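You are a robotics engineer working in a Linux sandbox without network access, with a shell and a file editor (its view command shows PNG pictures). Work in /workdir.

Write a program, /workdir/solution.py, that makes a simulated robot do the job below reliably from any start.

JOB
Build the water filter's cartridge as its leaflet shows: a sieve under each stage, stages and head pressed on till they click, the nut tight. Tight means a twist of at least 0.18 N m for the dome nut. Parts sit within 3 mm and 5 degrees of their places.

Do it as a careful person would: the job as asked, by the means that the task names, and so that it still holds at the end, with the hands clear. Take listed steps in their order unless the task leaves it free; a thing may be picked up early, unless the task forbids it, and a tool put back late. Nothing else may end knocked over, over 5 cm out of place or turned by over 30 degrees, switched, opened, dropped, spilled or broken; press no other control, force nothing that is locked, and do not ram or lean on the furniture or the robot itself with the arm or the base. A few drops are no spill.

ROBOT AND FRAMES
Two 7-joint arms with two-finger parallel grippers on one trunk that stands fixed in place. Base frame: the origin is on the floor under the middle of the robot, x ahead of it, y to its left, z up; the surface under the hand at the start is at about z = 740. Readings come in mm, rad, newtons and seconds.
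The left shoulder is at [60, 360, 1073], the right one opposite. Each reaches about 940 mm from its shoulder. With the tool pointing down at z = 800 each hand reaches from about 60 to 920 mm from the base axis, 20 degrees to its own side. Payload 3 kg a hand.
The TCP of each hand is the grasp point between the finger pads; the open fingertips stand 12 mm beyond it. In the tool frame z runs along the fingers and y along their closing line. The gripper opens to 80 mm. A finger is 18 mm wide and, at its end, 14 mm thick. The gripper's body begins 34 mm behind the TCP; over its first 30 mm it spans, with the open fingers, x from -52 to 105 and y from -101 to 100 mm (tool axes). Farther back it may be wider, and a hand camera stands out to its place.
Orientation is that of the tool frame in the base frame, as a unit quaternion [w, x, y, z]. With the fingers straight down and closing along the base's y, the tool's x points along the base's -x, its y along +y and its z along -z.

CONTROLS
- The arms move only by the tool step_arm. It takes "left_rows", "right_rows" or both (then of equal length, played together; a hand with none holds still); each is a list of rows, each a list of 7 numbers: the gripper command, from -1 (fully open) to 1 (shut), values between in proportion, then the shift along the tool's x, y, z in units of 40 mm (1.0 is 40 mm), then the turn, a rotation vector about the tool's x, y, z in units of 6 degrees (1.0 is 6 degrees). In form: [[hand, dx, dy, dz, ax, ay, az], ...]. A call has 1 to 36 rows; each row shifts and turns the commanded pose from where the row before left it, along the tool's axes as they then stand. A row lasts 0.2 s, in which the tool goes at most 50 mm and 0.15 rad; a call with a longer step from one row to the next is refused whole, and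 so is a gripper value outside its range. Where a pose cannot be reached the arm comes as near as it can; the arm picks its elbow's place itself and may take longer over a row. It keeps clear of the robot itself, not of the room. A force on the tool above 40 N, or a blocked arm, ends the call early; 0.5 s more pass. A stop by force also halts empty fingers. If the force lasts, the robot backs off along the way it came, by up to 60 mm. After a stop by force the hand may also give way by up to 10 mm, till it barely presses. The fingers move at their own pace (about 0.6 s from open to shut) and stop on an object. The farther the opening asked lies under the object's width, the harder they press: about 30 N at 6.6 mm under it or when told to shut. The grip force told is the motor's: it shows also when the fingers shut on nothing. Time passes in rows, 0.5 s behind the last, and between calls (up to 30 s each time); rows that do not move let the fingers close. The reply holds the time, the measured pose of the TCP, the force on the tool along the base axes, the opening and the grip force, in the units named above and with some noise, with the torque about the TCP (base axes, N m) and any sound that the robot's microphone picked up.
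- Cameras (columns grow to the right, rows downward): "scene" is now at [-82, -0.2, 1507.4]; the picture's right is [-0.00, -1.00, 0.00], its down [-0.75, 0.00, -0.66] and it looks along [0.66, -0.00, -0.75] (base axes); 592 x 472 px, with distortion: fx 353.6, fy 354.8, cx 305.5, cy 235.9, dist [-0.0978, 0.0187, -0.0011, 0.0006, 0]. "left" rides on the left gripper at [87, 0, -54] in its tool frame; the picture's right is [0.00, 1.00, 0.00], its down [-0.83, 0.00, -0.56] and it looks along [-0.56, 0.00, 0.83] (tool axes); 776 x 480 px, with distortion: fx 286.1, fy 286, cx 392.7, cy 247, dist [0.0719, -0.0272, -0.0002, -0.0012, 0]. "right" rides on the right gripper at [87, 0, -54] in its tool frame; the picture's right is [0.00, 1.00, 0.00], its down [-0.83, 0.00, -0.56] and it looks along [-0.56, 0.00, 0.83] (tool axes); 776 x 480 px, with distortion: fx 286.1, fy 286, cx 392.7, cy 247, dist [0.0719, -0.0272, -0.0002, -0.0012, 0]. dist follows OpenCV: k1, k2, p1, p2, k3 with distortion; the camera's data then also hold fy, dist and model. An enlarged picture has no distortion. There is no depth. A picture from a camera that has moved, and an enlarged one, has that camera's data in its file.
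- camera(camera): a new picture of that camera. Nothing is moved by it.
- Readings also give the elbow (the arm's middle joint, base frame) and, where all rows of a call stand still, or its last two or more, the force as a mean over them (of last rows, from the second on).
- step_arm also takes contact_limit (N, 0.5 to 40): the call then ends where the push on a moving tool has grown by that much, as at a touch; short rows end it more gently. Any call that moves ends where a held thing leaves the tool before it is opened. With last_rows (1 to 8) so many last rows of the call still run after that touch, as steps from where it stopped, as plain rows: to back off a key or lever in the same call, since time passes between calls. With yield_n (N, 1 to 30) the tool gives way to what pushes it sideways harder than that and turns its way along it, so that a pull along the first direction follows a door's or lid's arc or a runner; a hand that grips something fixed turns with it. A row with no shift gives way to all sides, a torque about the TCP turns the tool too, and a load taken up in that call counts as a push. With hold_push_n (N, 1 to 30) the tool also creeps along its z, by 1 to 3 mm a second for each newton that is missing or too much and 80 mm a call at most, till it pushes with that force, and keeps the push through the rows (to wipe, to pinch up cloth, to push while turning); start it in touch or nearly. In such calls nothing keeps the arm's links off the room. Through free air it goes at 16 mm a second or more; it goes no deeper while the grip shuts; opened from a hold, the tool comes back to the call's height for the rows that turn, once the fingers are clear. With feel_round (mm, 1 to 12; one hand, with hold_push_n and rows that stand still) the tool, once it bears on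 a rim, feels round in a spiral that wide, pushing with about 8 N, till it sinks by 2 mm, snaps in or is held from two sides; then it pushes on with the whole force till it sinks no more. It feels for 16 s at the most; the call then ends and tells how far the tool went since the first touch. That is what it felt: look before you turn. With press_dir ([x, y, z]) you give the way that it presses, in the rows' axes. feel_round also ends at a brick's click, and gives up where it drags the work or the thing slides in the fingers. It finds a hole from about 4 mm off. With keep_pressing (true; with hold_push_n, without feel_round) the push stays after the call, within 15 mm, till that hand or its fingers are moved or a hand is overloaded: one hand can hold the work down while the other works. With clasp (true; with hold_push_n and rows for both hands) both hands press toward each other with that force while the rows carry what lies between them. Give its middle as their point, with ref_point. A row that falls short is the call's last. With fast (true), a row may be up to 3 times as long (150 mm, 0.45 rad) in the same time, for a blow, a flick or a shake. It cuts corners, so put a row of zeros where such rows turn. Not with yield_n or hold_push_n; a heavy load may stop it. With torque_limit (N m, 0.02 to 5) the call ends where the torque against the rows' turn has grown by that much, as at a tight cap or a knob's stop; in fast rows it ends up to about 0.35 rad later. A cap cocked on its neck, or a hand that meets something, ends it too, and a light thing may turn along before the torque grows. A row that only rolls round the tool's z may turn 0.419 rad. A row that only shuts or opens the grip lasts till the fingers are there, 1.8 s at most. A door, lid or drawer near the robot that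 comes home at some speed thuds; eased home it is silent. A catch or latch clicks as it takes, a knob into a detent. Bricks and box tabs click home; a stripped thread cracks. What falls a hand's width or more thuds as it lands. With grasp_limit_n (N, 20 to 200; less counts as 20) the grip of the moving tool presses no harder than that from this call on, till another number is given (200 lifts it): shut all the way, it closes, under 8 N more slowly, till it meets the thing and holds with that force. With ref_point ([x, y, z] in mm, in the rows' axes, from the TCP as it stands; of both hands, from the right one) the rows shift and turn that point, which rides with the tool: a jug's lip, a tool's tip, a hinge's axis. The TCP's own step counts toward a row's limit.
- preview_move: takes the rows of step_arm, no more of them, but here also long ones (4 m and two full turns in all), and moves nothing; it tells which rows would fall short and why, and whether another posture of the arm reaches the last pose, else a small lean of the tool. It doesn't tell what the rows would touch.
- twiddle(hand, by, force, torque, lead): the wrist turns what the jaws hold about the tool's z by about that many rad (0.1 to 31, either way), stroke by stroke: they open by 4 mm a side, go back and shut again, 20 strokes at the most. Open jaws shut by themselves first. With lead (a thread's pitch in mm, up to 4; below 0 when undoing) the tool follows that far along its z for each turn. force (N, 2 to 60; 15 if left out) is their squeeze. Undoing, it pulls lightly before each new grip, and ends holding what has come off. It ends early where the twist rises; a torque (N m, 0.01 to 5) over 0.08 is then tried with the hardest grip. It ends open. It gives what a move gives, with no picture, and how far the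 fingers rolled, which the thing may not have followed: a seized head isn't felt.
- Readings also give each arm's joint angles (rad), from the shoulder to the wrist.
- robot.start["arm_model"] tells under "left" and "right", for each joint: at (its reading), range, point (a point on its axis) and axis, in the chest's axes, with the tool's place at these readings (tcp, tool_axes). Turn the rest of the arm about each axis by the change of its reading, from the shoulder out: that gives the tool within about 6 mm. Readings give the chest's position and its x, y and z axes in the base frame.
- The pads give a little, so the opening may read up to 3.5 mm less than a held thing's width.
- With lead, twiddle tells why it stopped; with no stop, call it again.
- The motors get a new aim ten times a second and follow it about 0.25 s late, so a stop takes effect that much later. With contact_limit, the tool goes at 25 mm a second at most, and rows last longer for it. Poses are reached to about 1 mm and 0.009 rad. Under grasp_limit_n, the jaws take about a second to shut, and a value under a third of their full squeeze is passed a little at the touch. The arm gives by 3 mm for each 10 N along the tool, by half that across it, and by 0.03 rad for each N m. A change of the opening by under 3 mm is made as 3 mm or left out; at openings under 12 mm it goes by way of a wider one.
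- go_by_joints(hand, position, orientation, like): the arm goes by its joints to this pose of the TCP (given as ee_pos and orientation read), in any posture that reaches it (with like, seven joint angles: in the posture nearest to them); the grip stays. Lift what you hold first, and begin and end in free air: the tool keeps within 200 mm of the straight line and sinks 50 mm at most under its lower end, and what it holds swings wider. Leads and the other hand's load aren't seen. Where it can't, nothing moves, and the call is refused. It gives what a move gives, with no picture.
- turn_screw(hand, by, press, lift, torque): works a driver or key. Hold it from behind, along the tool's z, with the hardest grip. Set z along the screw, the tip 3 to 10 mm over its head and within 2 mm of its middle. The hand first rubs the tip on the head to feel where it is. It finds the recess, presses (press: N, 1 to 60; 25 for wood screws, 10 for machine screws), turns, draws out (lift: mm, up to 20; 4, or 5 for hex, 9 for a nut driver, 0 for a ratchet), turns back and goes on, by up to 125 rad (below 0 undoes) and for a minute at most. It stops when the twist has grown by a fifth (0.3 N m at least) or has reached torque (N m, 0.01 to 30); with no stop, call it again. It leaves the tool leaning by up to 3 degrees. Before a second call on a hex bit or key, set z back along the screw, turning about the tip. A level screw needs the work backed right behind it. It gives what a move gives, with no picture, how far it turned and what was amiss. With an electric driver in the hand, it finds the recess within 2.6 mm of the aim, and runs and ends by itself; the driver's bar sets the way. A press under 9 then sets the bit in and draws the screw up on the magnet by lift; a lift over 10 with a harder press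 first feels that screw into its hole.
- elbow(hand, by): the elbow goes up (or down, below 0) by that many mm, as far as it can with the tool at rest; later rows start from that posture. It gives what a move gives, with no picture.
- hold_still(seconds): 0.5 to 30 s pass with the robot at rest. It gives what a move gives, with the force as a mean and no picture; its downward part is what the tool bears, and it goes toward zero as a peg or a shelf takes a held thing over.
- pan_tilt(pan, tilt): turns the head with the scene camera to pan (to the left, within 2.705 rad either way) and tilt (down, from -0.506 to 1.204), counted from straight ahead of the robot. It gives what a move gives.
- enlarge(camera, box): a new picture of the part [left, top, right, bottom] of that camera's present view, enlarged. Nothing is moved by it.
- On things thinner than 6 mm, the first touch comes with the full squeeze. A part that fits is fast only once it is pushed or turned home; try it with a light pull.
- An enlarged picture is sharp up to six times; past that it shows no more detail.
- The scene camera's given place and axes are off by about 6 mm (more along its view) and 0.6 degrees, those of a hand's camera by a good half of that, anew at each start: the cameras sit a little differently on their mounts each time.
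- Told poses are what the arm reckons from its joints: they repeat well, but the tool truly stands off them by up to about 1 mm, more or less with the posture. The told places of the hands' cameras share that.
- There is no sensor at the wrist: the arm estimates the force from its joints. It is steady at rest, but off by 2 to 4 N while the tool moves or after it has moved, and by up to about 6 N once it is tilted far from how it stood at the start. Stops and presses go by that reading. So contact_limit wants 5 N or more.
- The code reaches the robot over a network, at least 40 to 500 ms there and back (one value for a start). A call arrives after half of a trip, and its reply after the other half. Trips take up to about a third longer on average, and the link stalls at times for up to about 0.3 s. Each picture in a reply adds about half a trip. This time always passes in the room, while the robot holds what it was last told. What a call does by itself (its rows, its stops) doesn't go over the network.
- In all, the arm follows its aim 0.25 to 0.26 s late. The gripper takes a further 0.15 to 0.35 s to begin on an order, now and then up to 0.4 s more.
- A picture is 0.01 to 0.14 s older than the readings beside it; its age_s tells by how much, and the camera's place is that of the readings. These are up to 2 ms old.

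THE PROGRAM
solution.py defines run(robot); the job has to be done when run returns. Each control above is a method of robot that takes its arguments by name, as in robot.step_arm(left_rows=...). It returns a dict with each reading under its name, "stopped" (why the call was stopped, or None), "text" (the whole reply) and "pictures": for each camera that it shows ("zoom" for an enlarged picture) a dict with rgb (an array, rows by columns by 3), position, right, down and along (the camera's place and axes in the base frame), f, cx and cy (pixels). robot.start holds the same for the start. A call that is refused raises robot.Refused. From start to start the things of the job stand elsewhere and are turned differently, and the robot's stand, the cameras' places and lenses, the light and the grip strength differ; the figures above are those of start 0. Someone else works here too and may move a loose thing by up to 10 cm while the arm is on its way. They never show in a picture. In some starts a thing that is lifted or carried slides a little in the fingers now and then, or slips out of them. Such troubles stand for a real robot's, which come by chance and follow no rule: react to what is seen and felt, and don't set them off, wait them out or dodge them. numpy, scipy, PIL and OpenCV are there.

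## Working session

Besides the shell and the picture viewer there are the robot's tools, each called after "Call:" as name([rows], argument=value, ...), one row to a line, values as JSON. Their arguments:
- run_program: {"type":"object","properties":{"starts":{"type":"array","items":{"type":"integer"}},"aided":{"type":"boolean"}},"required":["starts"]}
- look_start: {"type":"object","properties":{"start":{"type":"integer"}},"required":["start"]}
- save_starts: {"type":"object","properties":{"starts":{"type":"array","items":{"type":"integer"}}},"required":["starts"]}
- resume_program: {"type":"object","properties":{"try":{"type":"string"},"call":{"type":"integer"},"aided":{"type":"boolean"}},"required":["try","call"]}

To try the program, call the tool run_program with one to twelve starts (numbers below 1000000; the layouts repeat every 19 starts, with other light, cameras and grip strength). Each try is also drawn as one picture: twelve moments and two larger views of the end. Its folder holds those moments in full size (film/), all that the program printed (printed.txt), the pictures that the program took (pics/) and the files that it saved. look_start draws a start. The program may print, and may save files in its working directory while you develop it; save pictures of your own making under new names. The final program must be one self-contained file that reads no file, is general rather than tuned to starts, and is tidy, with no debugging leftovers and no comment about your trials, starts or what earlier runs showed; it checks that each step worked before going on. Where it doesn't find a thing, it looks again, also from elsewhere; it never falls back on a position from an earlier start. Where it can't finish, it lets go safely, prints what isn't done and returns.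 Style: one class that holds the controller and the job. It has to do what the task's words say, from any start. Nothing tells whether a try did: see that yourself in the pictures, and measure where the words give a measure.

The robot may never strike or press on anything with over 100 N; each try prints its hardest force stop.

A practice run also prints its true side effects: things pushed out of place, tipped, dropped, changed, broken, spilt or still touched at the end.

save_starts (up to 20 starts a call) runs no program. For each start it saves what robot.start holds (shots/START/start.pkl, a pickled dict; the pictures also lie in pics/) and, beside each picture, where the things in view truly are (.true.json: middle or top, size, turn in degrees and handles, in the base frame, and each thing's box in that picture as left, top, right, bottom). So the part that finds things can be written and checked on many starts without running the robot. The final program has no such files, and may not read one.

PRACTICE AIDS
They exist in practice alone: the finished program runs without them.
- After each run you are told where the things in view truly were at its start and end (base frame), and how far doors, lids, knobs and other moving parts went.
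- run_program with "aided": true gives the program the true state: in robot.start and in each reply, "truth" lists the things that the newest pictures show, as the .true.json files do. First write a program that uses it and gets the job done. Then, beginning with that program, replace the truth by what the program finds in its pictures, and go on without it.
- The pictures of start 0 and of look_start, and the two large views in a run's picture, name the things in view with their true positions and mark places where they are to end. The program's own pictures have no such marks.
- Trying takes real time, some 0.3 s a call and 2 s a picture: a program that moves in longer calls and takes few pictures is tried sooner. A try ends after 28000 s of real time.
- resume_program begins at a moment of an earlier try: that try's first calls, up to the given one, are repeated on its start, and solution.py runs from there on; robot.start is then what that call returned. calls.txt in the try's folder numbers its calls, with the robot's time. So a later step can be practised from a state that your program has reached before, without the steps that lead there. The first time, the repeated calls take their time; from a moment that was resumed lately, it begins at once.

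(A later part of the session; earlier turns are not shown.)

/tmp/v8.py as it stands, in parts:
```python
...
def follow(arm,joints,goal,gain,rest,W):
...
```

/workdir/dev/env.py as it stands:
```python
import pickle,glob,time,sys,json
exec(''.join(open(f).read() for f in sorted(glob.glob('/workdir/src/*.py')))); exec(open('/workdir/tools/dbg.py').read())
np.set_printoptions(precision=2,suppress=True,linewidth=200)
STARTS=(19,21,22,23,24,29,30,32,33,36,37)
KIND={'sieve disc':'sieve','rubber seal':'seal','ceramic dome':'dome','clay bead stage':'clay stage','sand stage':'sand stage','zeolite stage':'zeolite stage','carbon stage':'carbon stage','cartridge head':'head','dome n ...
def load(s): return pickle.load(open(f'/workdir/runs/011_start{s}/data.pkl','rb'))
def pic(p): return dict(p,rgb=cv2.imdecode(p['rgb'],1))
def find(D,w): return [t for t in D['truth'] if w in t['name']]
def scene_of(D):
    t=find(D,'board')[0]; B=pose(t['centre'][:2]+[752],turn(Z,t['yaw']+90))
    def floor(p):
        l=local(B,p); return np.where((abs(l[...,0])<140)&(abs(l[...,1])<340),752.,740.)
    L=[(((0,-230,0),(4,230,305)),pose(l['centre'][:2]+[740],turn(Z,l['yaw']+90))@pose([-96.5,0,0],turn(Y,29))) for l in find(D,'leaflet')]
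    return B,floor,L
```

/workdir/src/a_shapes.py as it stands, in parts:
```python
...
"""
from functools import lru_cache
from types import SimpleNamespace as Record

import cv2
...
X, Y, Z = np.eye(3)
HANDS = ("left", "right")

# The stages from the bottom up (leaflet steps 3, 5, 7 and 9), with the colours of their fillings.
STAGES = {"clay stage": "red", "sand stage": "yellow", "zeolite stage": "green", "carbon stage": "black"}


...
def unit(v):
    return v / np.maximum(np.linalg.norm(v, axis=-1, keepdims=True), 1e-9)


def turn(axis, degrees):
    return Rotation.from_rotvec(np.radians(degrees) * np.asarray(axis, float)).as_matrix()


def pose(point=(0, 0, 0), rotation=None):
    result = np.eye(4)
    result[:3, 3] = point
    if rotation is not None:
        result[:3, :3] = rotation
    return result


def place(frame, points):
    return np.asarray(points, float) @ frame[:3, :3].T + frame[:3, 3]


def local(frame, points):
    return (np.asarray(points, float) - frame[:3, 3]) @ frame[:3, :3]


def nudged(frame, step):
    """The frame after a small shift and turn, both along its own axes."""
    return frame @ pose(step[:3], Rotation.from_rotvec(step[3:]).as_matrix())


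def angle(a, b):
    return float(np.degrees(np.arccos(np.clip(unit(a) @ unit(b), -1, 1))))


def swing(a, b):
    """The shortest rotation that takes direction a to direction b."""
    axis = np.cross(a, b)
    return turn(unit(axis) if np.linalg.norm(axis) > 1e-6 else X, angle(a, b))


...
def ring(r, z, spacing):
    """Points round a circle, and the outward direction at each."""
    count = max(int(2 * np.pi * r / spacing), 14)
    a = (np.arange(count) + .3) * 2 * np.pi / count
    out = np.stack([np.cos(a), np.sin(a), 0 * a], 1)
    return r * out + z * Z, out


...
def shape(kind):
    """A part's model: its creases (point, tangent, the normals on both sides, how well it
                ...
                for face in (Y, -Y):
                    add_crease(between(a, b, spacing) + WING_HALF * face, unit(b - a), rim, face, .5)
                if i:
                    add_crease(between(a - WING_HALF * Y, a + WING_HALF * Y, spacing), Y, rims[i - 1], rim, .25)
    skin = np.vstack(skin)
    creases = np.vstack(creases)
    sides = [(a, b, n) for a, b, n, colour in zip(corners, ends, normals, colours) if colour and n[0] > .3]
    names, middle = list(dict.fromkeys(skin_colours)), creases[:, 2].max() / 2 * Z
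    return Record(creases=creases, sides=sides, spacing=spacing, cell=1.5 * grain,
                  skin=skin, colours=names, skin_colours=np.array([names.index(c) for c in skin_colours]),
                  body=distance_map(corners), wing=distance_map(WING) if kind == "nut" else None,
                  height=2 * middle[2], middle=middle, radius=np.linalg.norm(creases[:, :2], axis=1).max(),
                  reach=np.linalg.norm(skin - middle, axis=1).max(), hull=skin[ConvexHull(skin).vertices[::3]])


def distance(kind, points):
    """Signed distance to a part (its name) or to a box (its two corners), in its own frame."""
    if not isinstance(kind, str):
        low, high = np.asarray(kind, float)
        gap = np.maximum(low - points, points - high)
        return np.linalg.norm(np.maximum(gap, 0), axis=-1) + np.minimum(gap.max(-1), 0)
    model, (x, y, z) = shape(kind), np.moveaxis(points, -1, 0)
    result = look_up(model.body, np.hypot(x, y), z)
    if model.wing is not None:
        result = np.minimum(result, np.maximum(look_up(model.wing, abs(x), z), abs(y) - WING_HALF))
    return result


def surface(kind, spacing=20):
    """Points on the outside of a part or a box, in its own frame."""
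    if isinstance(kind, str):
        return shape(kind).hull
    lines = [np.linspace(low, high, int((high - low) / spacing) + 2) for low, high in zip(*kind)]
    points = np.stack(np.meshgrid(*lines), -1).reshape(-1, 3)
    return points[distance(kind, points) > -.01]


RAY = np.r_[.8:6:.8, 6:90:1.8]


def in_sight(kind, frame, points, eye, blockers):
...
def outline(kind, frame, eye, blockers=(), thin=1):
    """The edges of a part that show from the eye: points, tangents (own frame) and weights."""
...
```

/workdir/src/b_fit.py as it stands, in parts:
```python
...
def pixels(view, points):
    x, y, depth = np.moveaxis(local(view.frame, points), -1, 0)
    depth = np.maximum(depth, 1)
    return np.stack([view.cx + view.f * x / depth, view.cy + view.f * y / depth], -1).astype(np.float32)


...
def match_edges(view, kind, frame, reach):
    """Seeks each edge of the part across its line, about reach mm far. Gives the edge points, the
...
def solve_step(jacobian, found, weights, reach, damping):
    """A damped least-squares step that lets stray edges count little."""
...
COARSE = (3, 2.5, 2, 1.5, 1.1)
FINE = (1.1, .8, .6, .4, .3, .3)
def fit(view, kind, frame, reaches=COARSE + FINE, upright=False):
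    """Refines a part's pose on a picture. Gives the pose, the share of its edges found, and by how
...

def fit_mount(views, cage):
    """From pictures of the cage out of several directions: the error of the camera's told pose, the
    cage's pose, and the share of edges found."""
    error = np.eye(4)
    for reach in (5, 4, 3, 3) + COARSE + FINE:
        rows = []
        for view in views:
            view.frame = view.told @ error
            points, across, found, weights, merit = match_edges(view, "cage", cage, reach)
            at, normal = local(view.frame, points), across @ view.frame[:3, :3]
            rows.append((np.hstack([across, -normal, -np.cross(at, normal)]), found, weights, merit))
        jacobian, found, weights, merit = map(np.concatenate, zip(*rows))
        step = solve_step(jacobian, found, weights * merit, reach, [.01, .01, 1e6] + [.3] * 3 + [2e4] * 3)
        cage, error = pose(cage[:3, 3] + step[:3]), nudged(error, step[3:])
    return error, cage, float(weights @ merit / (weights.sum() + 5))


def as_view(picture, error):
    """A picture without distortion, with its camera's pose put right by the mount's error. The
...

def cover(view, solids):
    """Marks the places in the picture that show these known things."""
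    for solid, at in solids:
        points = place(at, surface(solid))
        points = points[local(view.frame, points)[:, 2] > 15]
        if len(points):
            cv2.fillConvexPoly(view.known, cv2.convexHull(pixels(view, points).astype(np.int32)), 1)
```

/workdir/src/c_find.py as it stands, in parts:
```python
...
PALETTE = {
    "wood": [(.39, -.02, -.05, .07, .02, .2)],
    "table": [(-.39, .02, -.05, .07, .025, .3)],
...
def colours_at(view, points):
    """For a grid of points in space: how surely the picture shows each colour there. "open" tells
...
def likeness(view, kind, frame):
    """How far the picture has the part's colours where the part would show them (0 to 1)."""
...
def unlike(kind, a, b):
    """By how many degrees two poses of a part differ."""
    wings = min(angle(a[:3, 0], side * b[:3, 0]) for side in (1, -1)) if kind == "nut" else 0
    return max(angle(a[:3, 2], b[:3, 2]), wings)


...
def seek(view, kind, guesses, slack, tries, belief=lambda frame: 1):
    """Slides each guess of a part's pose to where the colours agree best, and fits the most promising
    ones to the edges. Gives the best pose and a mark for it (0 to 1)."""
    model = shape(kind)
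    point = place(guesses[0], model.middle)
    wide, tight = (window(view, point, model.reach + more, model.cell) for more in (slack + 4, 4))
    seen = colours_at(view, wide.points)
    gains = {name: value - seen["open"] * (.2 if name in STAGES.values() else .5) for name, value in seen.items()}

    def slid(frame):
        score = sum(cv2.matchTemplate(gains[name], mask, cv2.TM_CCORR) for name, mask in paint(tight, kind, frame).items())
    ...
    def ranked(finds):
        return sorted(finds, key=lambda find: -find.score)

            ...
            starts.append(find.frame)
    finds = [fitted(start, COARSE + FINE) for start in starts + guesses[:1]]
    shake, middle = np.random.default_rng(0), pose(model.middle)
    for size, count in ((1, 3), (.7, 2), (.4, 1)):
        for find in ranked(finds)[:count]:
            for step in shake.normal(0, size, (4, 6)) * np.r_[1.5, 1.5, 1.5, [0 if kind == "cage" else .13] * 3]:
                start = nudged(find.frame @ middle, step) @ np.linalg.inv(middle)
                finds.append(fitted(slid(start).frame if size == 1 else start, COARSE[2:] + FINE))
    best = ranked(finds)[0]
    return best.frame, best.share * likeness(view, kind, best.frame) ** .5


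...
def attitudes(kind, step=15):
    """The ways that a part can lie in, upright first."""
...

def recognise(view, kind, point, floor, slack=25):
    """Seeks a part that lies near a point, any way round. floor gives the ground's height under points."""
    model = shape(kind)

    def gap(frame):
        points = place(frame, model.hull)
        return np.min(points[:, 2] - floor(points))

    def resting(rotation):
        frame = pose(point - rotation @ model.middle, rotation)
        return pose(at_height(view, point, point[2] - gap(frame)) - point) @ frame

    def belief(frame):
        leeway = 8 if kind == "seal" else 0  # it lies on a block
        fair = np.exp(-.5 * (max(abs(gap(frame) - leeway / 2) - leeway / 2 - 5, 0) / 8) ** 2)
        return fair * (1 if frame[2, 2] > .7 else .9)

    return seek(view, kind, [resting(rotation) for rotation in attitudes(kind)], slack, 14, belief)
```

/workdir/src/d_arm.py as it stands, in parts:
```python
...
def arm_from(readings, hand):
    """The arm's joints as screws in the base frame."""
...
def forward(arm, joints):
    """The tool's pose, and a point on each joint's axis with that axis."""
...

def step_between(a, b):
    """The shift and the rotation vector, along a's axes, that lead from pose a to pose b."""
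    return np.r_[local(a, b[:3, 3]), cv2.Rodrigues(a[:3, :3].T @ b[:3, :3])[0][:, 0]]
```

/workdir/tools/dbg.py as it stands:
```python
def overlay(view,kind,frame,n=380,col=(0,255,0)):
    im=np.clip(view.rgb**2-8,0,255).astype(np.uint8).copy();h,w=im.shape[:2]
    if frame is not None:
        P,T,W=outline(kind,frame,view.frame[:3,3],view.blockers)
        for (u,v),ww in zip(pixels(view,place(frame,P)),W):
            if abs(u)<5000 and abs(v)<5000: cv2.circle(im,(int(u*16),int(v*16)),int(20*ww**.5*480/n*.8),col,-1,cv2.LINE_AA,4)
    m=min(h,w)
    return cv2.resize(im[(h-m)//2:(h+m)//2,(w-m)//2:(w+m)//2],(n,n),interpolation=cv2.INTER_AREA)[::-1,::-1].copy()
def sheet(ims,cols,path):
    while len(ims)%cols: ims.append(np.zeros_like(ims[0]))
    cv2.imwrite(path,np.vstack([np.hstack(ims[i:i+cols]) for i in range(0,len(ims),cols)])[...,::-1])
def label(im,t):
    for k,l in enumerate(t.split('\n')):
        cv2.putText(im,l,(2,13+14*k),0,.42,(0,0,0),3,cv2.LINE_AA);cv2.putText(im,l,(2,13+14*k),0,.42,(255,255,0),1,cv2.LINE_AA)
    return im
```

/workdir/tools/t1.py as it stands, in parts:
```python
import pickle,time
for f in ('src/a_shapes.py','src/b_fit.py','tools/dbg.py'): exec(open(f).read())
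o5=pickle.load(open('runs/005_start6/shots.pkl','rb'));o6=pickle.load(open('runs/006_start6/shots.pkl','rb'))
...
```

```bash
cd /workdir && python3 - <<'EOF'
s=open('src/a_shapes.py').read()
s=s.replace('''HANDS = ("left", "right")
''','''HANDS = ("left", "right")
OTHER = {"left": "right", "right": "left"}
DOWN = np.diag([-1., 1., -1.])
TABLE, BOARD = 740, 752
''')
s=s.replace('''def distance(kind, points):
    """Signed distance to a part (its name) or to a box (its two corners), in its own frame."""
    if not isinstance(kind, str):
        low, high = np.asarray(kind, float)
''','''def distance(kind, points):
    """Signed distance to a solid in its own frame: a part (its name), a ball (its radius) or a box
    (its two corners)."""
    if isinstance(kind, int):
        return np.linalg.norm(points, axis=-1) - kind
    if isinstance(kind, tuple):
        low, high = np.asarray(kind, float)
''')
old=s[s.index("def surface("):s.index("RAY = ")]
s=s.replace(old,'''def surface(kind, spacing=20):
    """Points on the outside of a solid, in its own frame."""
    if isinstance(kind, str):
        return shape(kind).hull
    if isinstance(kind, int):
        return kind * unit(surface(((-30, -30, -30), (30, 30, 30))))
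    lines = [np.linspace(low, high, int((high - low) / spacing) + 2) for low, high in zip(*kind)]
    points = np.stack(np.meshgrid(*lines), -1).reshape(-1, 3)
    return points[distance(kind, points) > -.01]


''')
s=s.replace('''def angle(a, b):''','''def raised(frame, height):
    return pose(height * Z) @ frame


def backed(frame, length):
    return frame @ pose(-length * Z)


def step_between(a, b):
    """The shift and the rotation vector, along a's axes, that lead from pose a to pose b."""
    return np.r_[local(a, b[:3, 3]), cv2.Rodrigues(a[:3, :3].T @ b[:3, :3])[0][:, 0]]


def path(stops, stride, bend):
    """Poses along the straight lines from stop to stop, at most stride mm and bend rad apart."""
    poses = []
    for a, b in zip(stops, stops[1:]):
        step = step_between(a, b)
        count = int(max(np.linalg.norm(step[:3]) / stride, np.linalg.norm(step[3:]) / bend)) + 1
        poses += [nudged(a, step * (i + 1) / count) for i in range(count)]
    return poses


def angle(a, b):''')
s=s.replace("Rotation.from_rotvec(step[3:]).as_matrix())","cv2.Rodrigues(np.array(step[3:], float))[0])")
s=s.replace("return Rotation.from_rotvec(np.radians(degrees) * np.asarray(axis, float)).as_matrix()","return cv2.Rodrigues(np.radians(degrees) * np.asarray(axis, float))[0]")
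s=s.replace("hull=skin[ConvexHull(skin).vertices[::3]])","hull=hull[::len(hull) // 150 + 1])")
s=s.replace("    return Record(creases=creases, sides","    hull = skin[ConvexHull(skin).vertices]\n    return Record(creases=creases, sides")
open('src/a_shapes.py','w').write(s)

s=open('src/d_arm.py').read()
s=s[:s.index("def step_between")]+'''def follow(arm, joints, poses):
    """The joint angles at each pose of a path, or None where the arm cannot go along it with ease."""
    low = np.minimum(np.maximum(arm.limits[0] + .1, [-9, -9, -9, .62, -9, -9, -9]), joints - .01)
    high = np.maximum(arm.limits[1] - .1, joints + .01)
    track = []
    for goal in poses:
        before = joints
        for _ in range(8):
            tool, points, axes = forward(arm, joints)
            error = (step_between(tool, goal).reshape(2, 3) @ tool[:3, :3].T / [[300], [1]]).ravel()
            if abs(error).max() < .004:
                break
            jacobian = np.hstack([np.cross(axes, tool[:3, 3] - points) / 300, axes])
            joints = joints + jacobian @ np.linalg.solve(jacobian.T @ jacobian + 1e-4 * np.eye(6), error)
        if abs(error).max() > .004 or abs(joints - before).max() > .7 or any(joints < low) or any(joints > high):
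            return None
        track.append(joints)
    return track


LINK_RADII = (46, 46, 48, 46, 50, 52, 54, 42, 42, 58, 60, 70, 30, 30)


def links(arm, joints):
    """The middles of balls that fill the wrist and the forearm, whose bulge is on the arm's inner side."""
    tool, points, axes = forward(arm, joints)
    wrist, back, bulge = points[4], arm.side * axes[4], -arm.side * axes[5]
    column = place(tool, np.outer([-125, -165, -207, -245], Z))
    forearm = [wrist + a * back + b * bulge for a, b in ((0, 0), (0, 78), (70, 80), (140, 70), (210, 35), (280, 0))]
    return np.vstack([column, (column[2] + wrist) / 2, forearm, points[3], place(tool, [(60, 0, -122), (-60, 0, -122)])])


def fingers(opening):
    half = opening / 2
    return [((-x, min(side * half, side * (half + thick)), near), (x, max(side * half, side * (half + thick)), far))
            for side in (1, -1) for x, thick, near, far in ((9, 14, -8, 12), (10, 21, -17, -8), (11, 27, -34, -17))]


HAND_BODY = [((-22, -101, -50), (22, 101, -34)), ((-31, -101, -100), (31, 101, -50)),
             ((-52, -18, -90), (-30, 18, -48)), ((30, -26, -100), (105, 26, -54))]


@lru_cache(None)
def hand_points(opening):
    """Points on the fingers and the hand's body (tool frame), and the room that each is to keep."""
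    near = np.vstack([surface(box, 7) for box in fingers(opening)])
    far = np.vstack([surface(box, 13) for box in HAND_BODY])
    return np.vstack([near, far]), np.r_[np.full(len(near), 1.5), np.full(len(far), 6)]


def clearance(solids, points, room=0):
    """For each set of points: the least room that is left over to any of the solids."""
    gaps = [np.min(distance(solid, local(at, points)) - room, -1) for solid, at in solids]
    return np.min(gaps + [np.full(np.shape(points)[:-2], 999.)], 0)
'''
open('src/d_arm.py','w').write(s)

s=open('src/c_find.py').read()
s=s.replace('''    best = ranked(finds)[0]
    return best.frame, best.share * likeness(view, kind, best.frame) ** .5
''','''    best = ranked(finds)[0]
    return Record(kind=kind, frame=best.frame, score=best.score, mark=best.share * likeness(view, kind, best.frame) ** .5)
''').replace("Gives the best pose and a mark for it (0 to 1).","Gives the best find, with its pose and a mark for it (0 to 1).")
s=s.replace('''def recognise(view, kind, point, floor, slack=25):
    """Seeks a part that lies near a point, any way round. floor gives the ground's height under points."""''','''def recognise(view, kind, point, floor, slack=25, hint=()):
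    """Seeks a part that lies near a point, any way round. floor gives the ground's height under points."""''')
s=s.replace("return seek(view, kind, [resting(rotation) for rotation in attitudes(kind)], slack, 14, belief)","return seek(view, kind, [*hint, *map(resting, attitudes(kind))], slack, 14, belief)")
s+='''

CELL = 2.5


def plan_of(views, height):
    """The colours on a level grid over the table, put together from all views."""
    x, y = np.mgrid[230:1050:CELL, -800:800:CELL]
    points = np.stack([x, y, np.full_like(x, height)], -1)
    seen = [colours_at(view, points) for view in views]
    return points, {name: np.max([colours[name] for colours in seen], 0) for name in seen[0]}


def largest_patch(mask, width):
    """The outline of a mask's largest patch that is wider than width mm, as (row, column) points."""
    mask = cv2.morphologyEx(mask.astype(np.uint8), cv2.MORPH_OPEN, np.ones((int(width / CELL) | 1,) * 2))
    outlines = cv2.findContours(mask, cv2.RETR_EXTERNAL, cv2.CHAIN_APPROX_NONE)[0]
    if not outlines:
        raise RuntimeError("the table and the board are not in sight")
    return max(outlines, key=cv2.contourArea)[:, 0, ::-1]


def find_table(views):
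    """The outline of the table top, as far as it shows."""
    points, seen = plan_of(views, TABLE)
    return cv2.convexHull(points[tuple(largest_patch(seen["table"] > .6, 12).T)][:, :2].astype(np.float32))


def within(outline, points):
    """Which points of a plan lie inside an outline."""
    corners = (outline[:, 0] - points[0, 0, :2]) / CELL
    return cv2.fillConvexPoly(np.zeros(points.shape[:2], np.float32), corners[:, ::-1].astype(np.int32), 1)


def find_board(views, table):
    """The parts board as a box. Its frame lies in the middle of its top, with y along its length."""
    points, seen = plan_of(views, BOARD)
    rim = points[tuple(largest_patch(seen["wood"] * within(table, points) > .5, 25).T)]
    middle, size, heading = cv2.minAreaRect(rim[:, :2].astype(np.float32))
    x, y = np.sort(size) / 2 + 2
    return ((-x, -y, TABLE - BOARD), (x, y, 0)), pose([*middle, BOARD], turn(Z, (heading + 45) % 90 - 45))


def find_leaflet(views, board, side):
    """The leaflet that leans back behind one half of the board: its foot is where the table top ends."""
    depths = board[0][1][0] + np.arange(0., 100)
    x, y = np.meshgrid(depths, np.arange(-190, 190, 5.), indexing="ij")
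    lines = []
    for heading in range(-6, 7):
        frame = board[1] @ pose([0, side * 230, TABLE - BOARD], turn(Z, heading))
        table = np.max([colours_at(view, place(frame, np.stack([x, y, 0 * x], -1)))["table"] for view in views], 0)
        drop = -gaussian_filter1d(table.mean(1), 2, order=1)
        lines.append((drop.max(), frame @ pose(depths[drop.argmax()] * X, turn(Y, 28))))
    return ((0, -260, -5), (60, 260, 305)), max(lines, key=lambda line: line[0])[1]


def strongest_spot(views, table, colour, size):
    """Where the views show most of a colour that is not known yet: how much, the point and the view."""
    spots = []
    for view in views:
        points, seen = plan_of([view], BOARD + size)
        amount = cv2.GaussianBlur(seen[colour] ** 2 * within(table, points), (0, 0), size / CELL)
        amount /= 1 + np.sum((points - view.frame[:3, 3])[..., :2] ** 2, -1) / 700 ** 2
        spots.append((amount.max(), points.reshape(-1, 3)[amount.argmax()], view))
    return max(spots, key=lambda spot: spot[0])
'''
open('src/c_find.py','w').write(s)

s=open('src/b_fit.py').read()
s=s.replace('''def fit_mount(''','''def fit_stack(view, stack):
    """The shift that brings a stack of parts onto its picture, and the share of edges found."""
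    shift, blockers = np.zeros(3), view.blockers
    for reach in COARSE + FINE:
        moved, rows = [(kind, pose(shift) @ frame) for kind, frame in stack], []
        for i, (kind, frame) in enumerate(moved):
            view.blockers = blockers + moved[i + 1:]
            rows.append(match_edges(view, kind, frame, reach)[1:])
        across, found, weights, merit = map(np.concatenate, zip(*rows))
        shift += solve_step(across, found, weights * merit, reach, [.03, .03, .3])
    view.blockers = blockers
    return shift, weights @ merit / (weights.sum() + 5)


def fit_mount(''')
open('src/b_fit.py','w').write(s)
EOF
cat > /tmp/v9.py <<'EOF'
exec(open('/workdir/dev/env.py').read())
E=pickle.load(open('dev/err.pkl','rb')); ims=[]
for s in STARTS:
    D=load(s); B,floor,L=scene_of(D); t0=time.time()
    V=[as_view(pic(D[h]),E[s,h]) for h in HANDS]
    for v,h in zip(V,HANDS): cover(v,[(b,D[h+'_tool']) for b in fingers(80)+HAND_BODY[:1]])
    table=find_table(V); board=find_board(V,table); LL=[find_leaflet(V,board,sd) for sd in(1,-1)]
    e=step_between(B,board[1]); out=[]
    for l in L:
        m=min(LL,key=lambda m:np.linalg.norm(m[1][:3,3]-l[1][:3,3])); out.append(local(m[1]@pose(rotation=turn(Y,-28)),place(l[1],[[0,-200,0],[0,200,0]]))[:,0])
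    print(s,np.array(board[0][1]),e[:2],np.degrees(e[5]).round(1),out,round(time.time()-t0,1))
    for v in V: cover(v,LL)
    P,seen=plan_of(V,765); w=within(table,P)
    im=np.stack([seen['white']+seen['purple']*.7+seen['red']+seen['yellow']+.3*seen['wood'],seen['white']+seen['green']+seen['yellow']+.2*seen['wood'],seen['white']+seen['purple']+seen['blue']+.3*seen['table']],-1)*(.4+.6*w[...,None])
    ims.append(label(np.clip(im*255,0,255).astype(np.uint8)[::-1,::-1].copy(),str(s)))
sheet(ims,3,'view/a.png')
EOF
OMP_NUM_THREADS=1 python3 /tmp/v9.py
```

```text
19 [144.47 339.15   0.  ] [4.11 0.15] 0.3 [array([ -7.31, -12.26]), array([-5.14, -3.11])] 0.9
21 [139.7  339.74   0.  ] [-0.92  0.65] 0.2 [array([-2.95, -1.69])] 0.9
22 [143.67 339.41   0.  ] [-2.73 -2.26] -1.5 [array([ 0.38, -2.78]), array([-0.62, -3.77])] 0.8
23 [142.71 341.37   0.  ] [-3.22 -2.93] -1.2 [array([ 0.47, -1.1 ]), array([-0.44, -8.98])] 0.9
24 [142.  339.5   0. ] [-1.47 -1.53] 1.0 [array([-10.48,  -3.49]), array([-2.48,  4.51])] 0.8
29 [143.25 339.5    0.  ] [4.25 1.  ] 0.0 [array([-17.24,  -3.28]), array([ -3.43, -10.41])] 0.8
30 [146.42 341.52   0.  ] [ 5.82 -1.06] 0.1 [array([-17.24,  -9.77]), array([-8.64, -8.15])] 0.9
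32 [143.22 339.38   0.  ] [ 0.59 -0.87] -0.1 [array([-1.91, -2.42])] 0.8
33 [142.49 340.26   0.  ] [-5.25  0.54] -0.6 [array([-0.48,  2.57]), array([ 4.7, -6.2])] 0.9
36 [141.97 340.25   0.  ] [-5.1  -1.77] -0.1 [array([ 0.35, -0.03]), array([1.  , 0.62])] 0.8
37 [146.48 340.16   0.  ] [1.8  1.81] 0.7 [array([-23.72, -11.53])] 0.8
```

View /workdir/view/a.png

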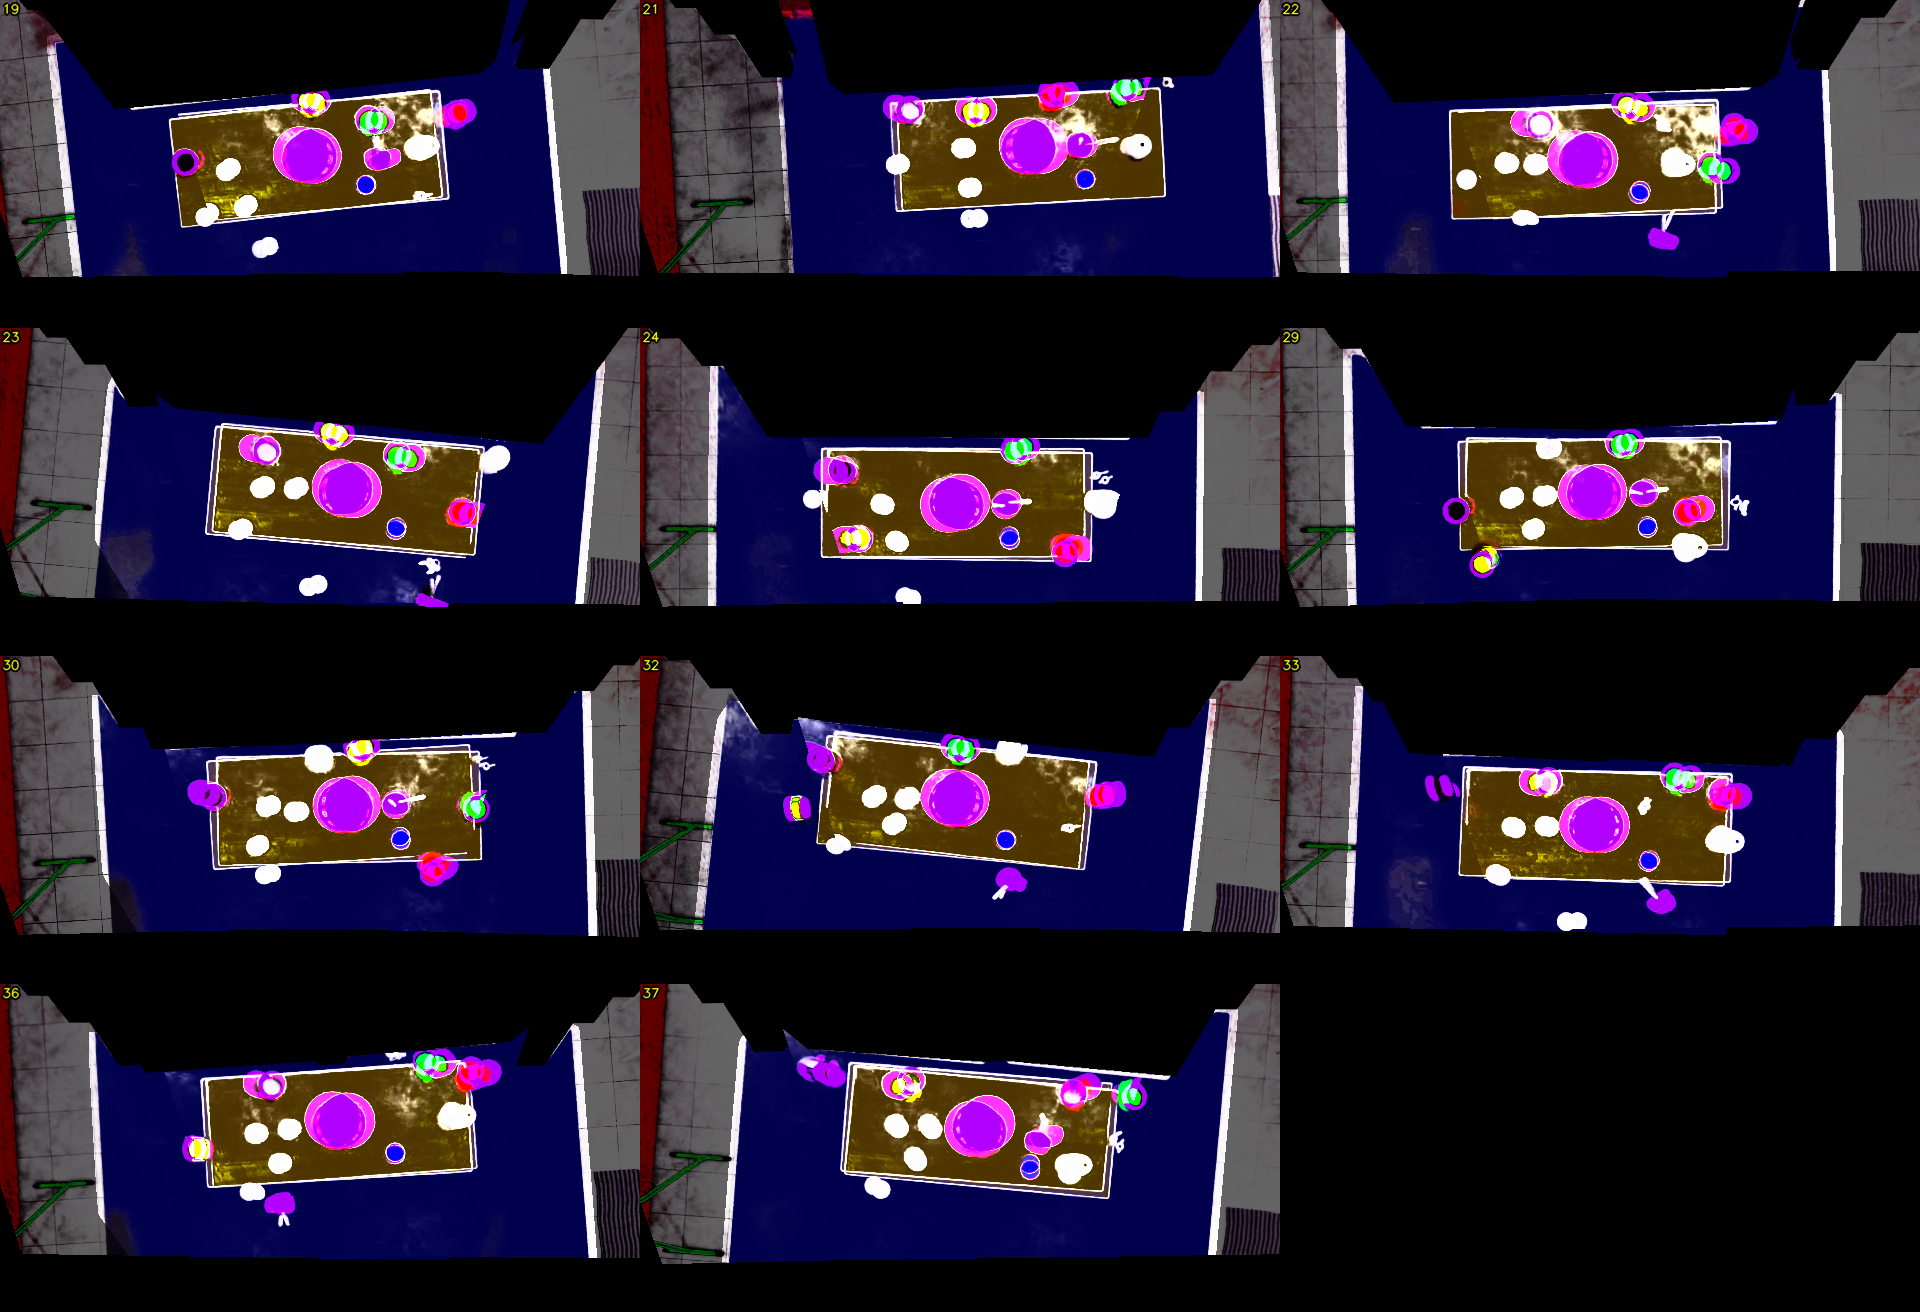

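```bash
cd /workdir && python3 - <<'EOF'
s=open('src/c_find.py').read()
s=s.replace('''"wood": [(.39, -.02, -.05, .07, .02, .2)],''','''"wood": [(.39, -.02, -.05, .07, .02, .2), (.28, -.01, .12, .06, .015, .12)],''')
s=s.replace("amount = cv2.GaussianBlur(seen[colour] ** 2 * within(table, points), (0, 0), size / CELL)","amount = cv2.GaussianBlur(cv2.medianBlur(seen[colour], 3) ** 2 * within(table, points), (0, 0), size / CELL)")
open('src/c_find.py','w').write(s)
EOF
cat > src/e_grips.py <<'EOF'


# ---------------------------------------------------------------- ways to hold the parts

ORDER = [kind for stage in STAGES for kind in ("sieve", stage)] + ["head", "seal", "dome", "nut"]
ANY_SPIN, ANY_LEAN = range(0, 360, 15), range(-170, 171, 5)

# For each kind: the height of the spot that is gripped, how far beyond the TCP it lies, the width
# there, the tool's spins about the part and its leans about the closing line, and the leans with
# which the part can go onto the cartridge. The other grips serve to stand a part up.
GRIPS = {
    "sieve": [(7.5, 7, 12, ANY_SPIN, [0], [0]), (1, 4, 47.5, ANY_SPIN, [a for a in ANY_LEAN if abs(a) > 45], [])],
    "head": [(51, 4, 10, ANY_SPIN, ANY_LEAN, range(-35, 11))],
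    "seal": [(4, 2, 42, ANY_SPIN, [0], [0])],
    "dome": [(18, 4, 58, ANY_SPIN, ANY_LEAN, range(-35, 11))],
    "nut": [(6.5, 7, 19, (0, 180), [0], [0]), (11.5, 4, 41.7, (90, 270), ANY_LEAN, [])],
    **{name: [(32, 4, 58, ANY_SPIN, ANY_LEAN, range(-35, 11))] for name in STAGES},
}


def squared(kind, frame):
    """The same pose, with a round part turned about its axis so that its y is level."""
    if kind == "nut":
        return frame
    axis = frame[:3, 2] * (-1 if kind == "seal" and frame[2, 2] < 0 else 1)
    level = unit(np.cross(Z, axis)) if angle(axis, Z) > 1 else unit(np.cross(axis, X))
    foot = place(frame, shape(kind).middle) - axis * shape(kind).middle[2]
    return pose(foot, np.stack([np.cross(level, axis), level, axis], 1))


def tool_on(frame, grip, floor):
    """The tool's pose for a grip on a part, lifted so that the fingertips clear the floor; None if
    the pads would then miss the spot."""
    spot = place(frame, grip.height * Z)
    tool = backed(pose(spot, frame[:3, :3] @ turn(Z, grip.spin) @ turn(Y, grip.lean) @ DOWN), grip.sink)
    tips = place(tool, surface(fingers(grip.opening)[0], 7) * [[[1, 1, 1]], [[1, -1, 1]]]).reshape(-1, 3)
    tool = raised(tool, max(np.max(floor(tips) + 1.8 - tips[:, 2]), 0))
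    x, _, z = local(tool, spot)
    return tool if abs(x) < 7.6 and z < 9.9 else None


def grips_on(kind, frame):
    """The grips on a part that come from above."""
    for height, sink, width, spins, leans, final in GRIPS[kind]:
        for spin in spins:
            for lean in leans:
                x, y, z = (frame[:3, :3] @ turn(Z, spin) @ turn(Y, lean) @ DOWN).T
                if z[2] < -.5 and abs(y[2]) < .6:
                    yield Record(height=height, sink=sink, width=width, opening=min(width + 20, 80), spin=spin,
                                 lean=lean, final=lean in final, slope=angle(z, -Z), x=x, y=y)


def heading_of(vector):
    return float(np.degrees(np.arctan2(vector[1], vector[0])))


def wrapped(degrees):
    return (degrees + 180) % 360 - 180
EOF
cat > src/f_job.py <<'EOF'


# ---------------------------------------------------------------- the job

class CartridgeBuilder:
    """Drives the robot through the job. A step that goes wrong raises RuntimeError and is tried anew."""

    def __init__(self, robot):
        self.robot, self.now = robot, robot.start
        self.arms = {hand: arm_from(robot.start, hand) for hand in HANDS}
        self.aim = {hand: self.tool(hand) for hand in HANDS}
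        self.opening = dict.fromkeys(HANDS, 80)
        self.held = dict.fromkeys(HANDS)
        self.mount = {hand: np.eye(4) for hand in HANDS}
        self.cameras = {}
        self.rest = {}
        for hand, arm in self.arms.items():
            camera = as_view(robot.start["pictures"][hand], np.eye(4))
            self.cameras[hand] = Record(at=np.linalg.inv(self.tool(hand)) @ camera.told, f=camera.f,
                                        cx=camera.cx, cy=camera.cy, size=np.array(camera.rgb.shape[1::-1]))
            home, easy = pose([400, arm.side * 450, 1100], DOWN), np.array([0, 0, 0, 2, 0, 1.1, 0])
            self.rest[hand] = Record(tool=home, joints=follow(arm, easy, path([forward(arm, easy)[0], home], 40, .2))[-1])
        self.table = self.board = None
        self.leaflets, self.tower, self.loose = [], [], []
        self.clicks = 0

    # ------------------------------------------------------------ controls

    def call(self, control, **arguments):
        reply = getattr(self.robot, control)(**arguments)
        if "left_ee_pos" in reply:
            self.now = reply
        self.clicks += str(reply.get("heard")).count("snap")
        return reply

    def tool(self, hand):
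        w, x, y, z = self.now[hand + "_orientation"]
        return pose(self.now[hand + "_ee_pos"], Rotation.from_quat([x, y, z, w]).as_matrix())

    def joints(self, hand):
        return np.array(self.now[hand + "_joint angles"], float)

    def width(self, hand):
        return self.now[hand + "_grip_width"]

    def move(self, hand, *stops, stride=40, bend=.14, **limits):
        """Takes the tool along straight lines. Tells whether something stopped it on the way."""
        poses = [self.aim[hand]] + path([self.aim[hand], *stops], stride, bend)
        units = np.r_[[40] * 3, [np.radians(6)] * 3]
        rows = [[1 - self.opening[hand] / 40, *(step_between(a, b) / units).tolist()] for a, b in zip(poses, poses[1:])]
        self.aim[hand] = poses[-1]
        for first in range(0, len(rows), 36):
            reply = self.call("step_arm", **{hand + "_rows": rows[first:first + 36]}, **limits)
            lag = step_between(self.tool(hand), poses[min(first + 36, len(rows))])
            if reply["stopped"] or np.linalg.norm(lag[:3]) > 30 or np.linalg.norm(lag[3:]) > .1:
                self.aim[hand] = self.tool(hand)
                return True
        return False

    def glide(self, hand, *stops, **options):
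        """A move that has to arrive, with what the hand holds."""
        if self.move(hand, *stops, **options):
            raise RuntimeError(f"the {hand} arm was stopped on its way")
        if self.held[hand] and self.width(hand) < self.held[hand].width - 6:
            raise RuntimeError(f"the {self.held[hand].kind} left the hand")

    def settle(self, hand, goal, **options):
        """Goes to a pose and takes up what the arm falls short by."""
        self.glide(hand, goal, **options)
        for _ in range(3):
            miss = step_between(self.tool(hand), goal)
            if np.linalg.norm(miss[:3]) < .4:
                return
            self.glide(hand, nudged(self.aim[hand], .8 * miss))

    def grip(self, hand, opening):
        self.opening[hand] = opening
        self.move(hand, self.aim[hand])

    def let_go(self, hand, opening):
        self.held[hand] = None
        self.grip(hand, opening)

    # ------------------------------------------------------------ the room, and ways through it

    def ground(self):
        return [(((-2000, -2000, -200), (2000, 2000, 0)), pose(TABLE * Z))] + [self.board] * bool(self.board)

    def floor(self, points):
        """The height of the table or the board under points."""
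        if not self.board:
            return np.full(len(points), BOARD)
        box, frame = self.board
        return np.where(distance(box, local(frame, points) * (1, 1, 0)) <= 0, BOARD, TABLE)

    def things(self, without=()):
        return [(part.kind, part.frame) for part in self.tower + self.loose if all(part is not p for p in without)]

    def hand_solids(self, hand):
        return [(box, self.tool(hand)) for box in fingers(self.width(hand)) + HAND_BODY]

    def arm_solids(self, hand):
        balls = zip(LINK_RADII, map(pose, links(self.arms[hand], self.joints(hand))))
        return self.hand_solids(hand) + list(balls)

    def room(self, hand, poses, opening, track=None, touched=(), load=None, spare=0):
        """At each pose: how much room is left round the hand, its load and, with a track, the arm.
        The hand may come right up to the touched parts; from other things it keeps spare mm more."""
        points, keep = hand_points(round(opening))
        if load:
            hull = place(load.frame, shape(load.kind).hull)
            points, keep = np.vstack([points, hull]), np.r_[keep, np.full(len(hull), 4)]
        points, bare = np.array([place(tool, points) for tool in poses]), 0 * keep
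        others = self.things(touched) + self.leaflets
        if track:
            points = np.hstack([points, [links(self.arms[hand], joints) for joints in track]])
            keep, bare = (np.r_[room, np.add(LINK_RADII, 8)] for room in (keep, bare))
            others += self.arm_solids(OTHER[hand])
        return np.min([clearance(self.ground(), points, keep), clearance(others, points, keep + spare),
                       clearance([(part.kind, part.frame) for part in touched], points, bare)], 0)

    def bearing(self, hand, point):
        return heading_of(point[:3] - self.arms[hand].points[0])

    def neutral(self, hand, point):
        """The tool pointing down at a point, with the wrist in the middle of its range."""
        return pose(point, turn(Z, self.bearing(hand, point) - 30 * self.arms[hand].side) @ DOWN)

    def works(self, hand, stops, opening, joints=None, **how):
        """Whether the arm can go from stop to stop, having come to the first from its rest or with
        these joint angles."""
        if self.room(hand, stops[::-1][:1], opening, **how)[0] < 0:
            return False
        if joints is None:
            start = self.rest[hand]
            middle = self.neutral(hand, (start.tool[:3, 3] + stops[0][:3, 3]) / 2)
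            track = follow(self.arms[hand], start.joints, path([start.tool, middle, stops[0]], 90, .3))
            if not track:
                return False
            joints = track[-1]
        poses = stops[:1] + path(stops, 15, .3)
        track = follow(self.arms[hand], joints, poses)
        return bool(track) and self.room(hand, poses, opening, track, **how).min() >= 0

    def ways(self, hand, start, goal):
        """Lists of stops that lead to a goal, the low and short ones first."""
        a, b = start[:3, 3], goal[:3, 3]
        low, far = max(a[2], b[2]), np.linalg.norm((b - a)[:2])
        yield [goal]
        for height in [low, low + 70] + [z for z in (1000, 1130) if z > low + 70]:
            up, over = raised(start, height - a[2]), raised(goal, height - b[2])
            middle = (up[:3, 3] + over[:3, 3]) / 2
            if self.held[hand] and far > 200:
                near = pose(a + (b - a) * (1, 1, 0) * (1 - 170 / far), goal[:3, :3])
                yield [near, raised(near, height - a[2]), over, goal]
            yield [up, over, goal]
            yield [up, self.neutral(hand, middle), over, goal]
            yield [up, self.neutral(hand, middle * (0, 1, 1) + 450 * X), over, goal]

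    def travel(self, hand, choices, opening=None, **how):
        """Goes by a clear way to the first stop of one of the choices, such that its other stops can
        follow. Gives that choice."""
        arm, start, load = self.arms[hand], self.tool(hand), self.held[hand]
        opening = self.width(hand) if opening is None else opening
        for stops in islice((stops for stops in choices if self.works(hand, stops, opening, **how)), 8):
            for spare, way in ((spare, way) for spare in (8, 0) for way in self.ways(hand, start, stops[0])):
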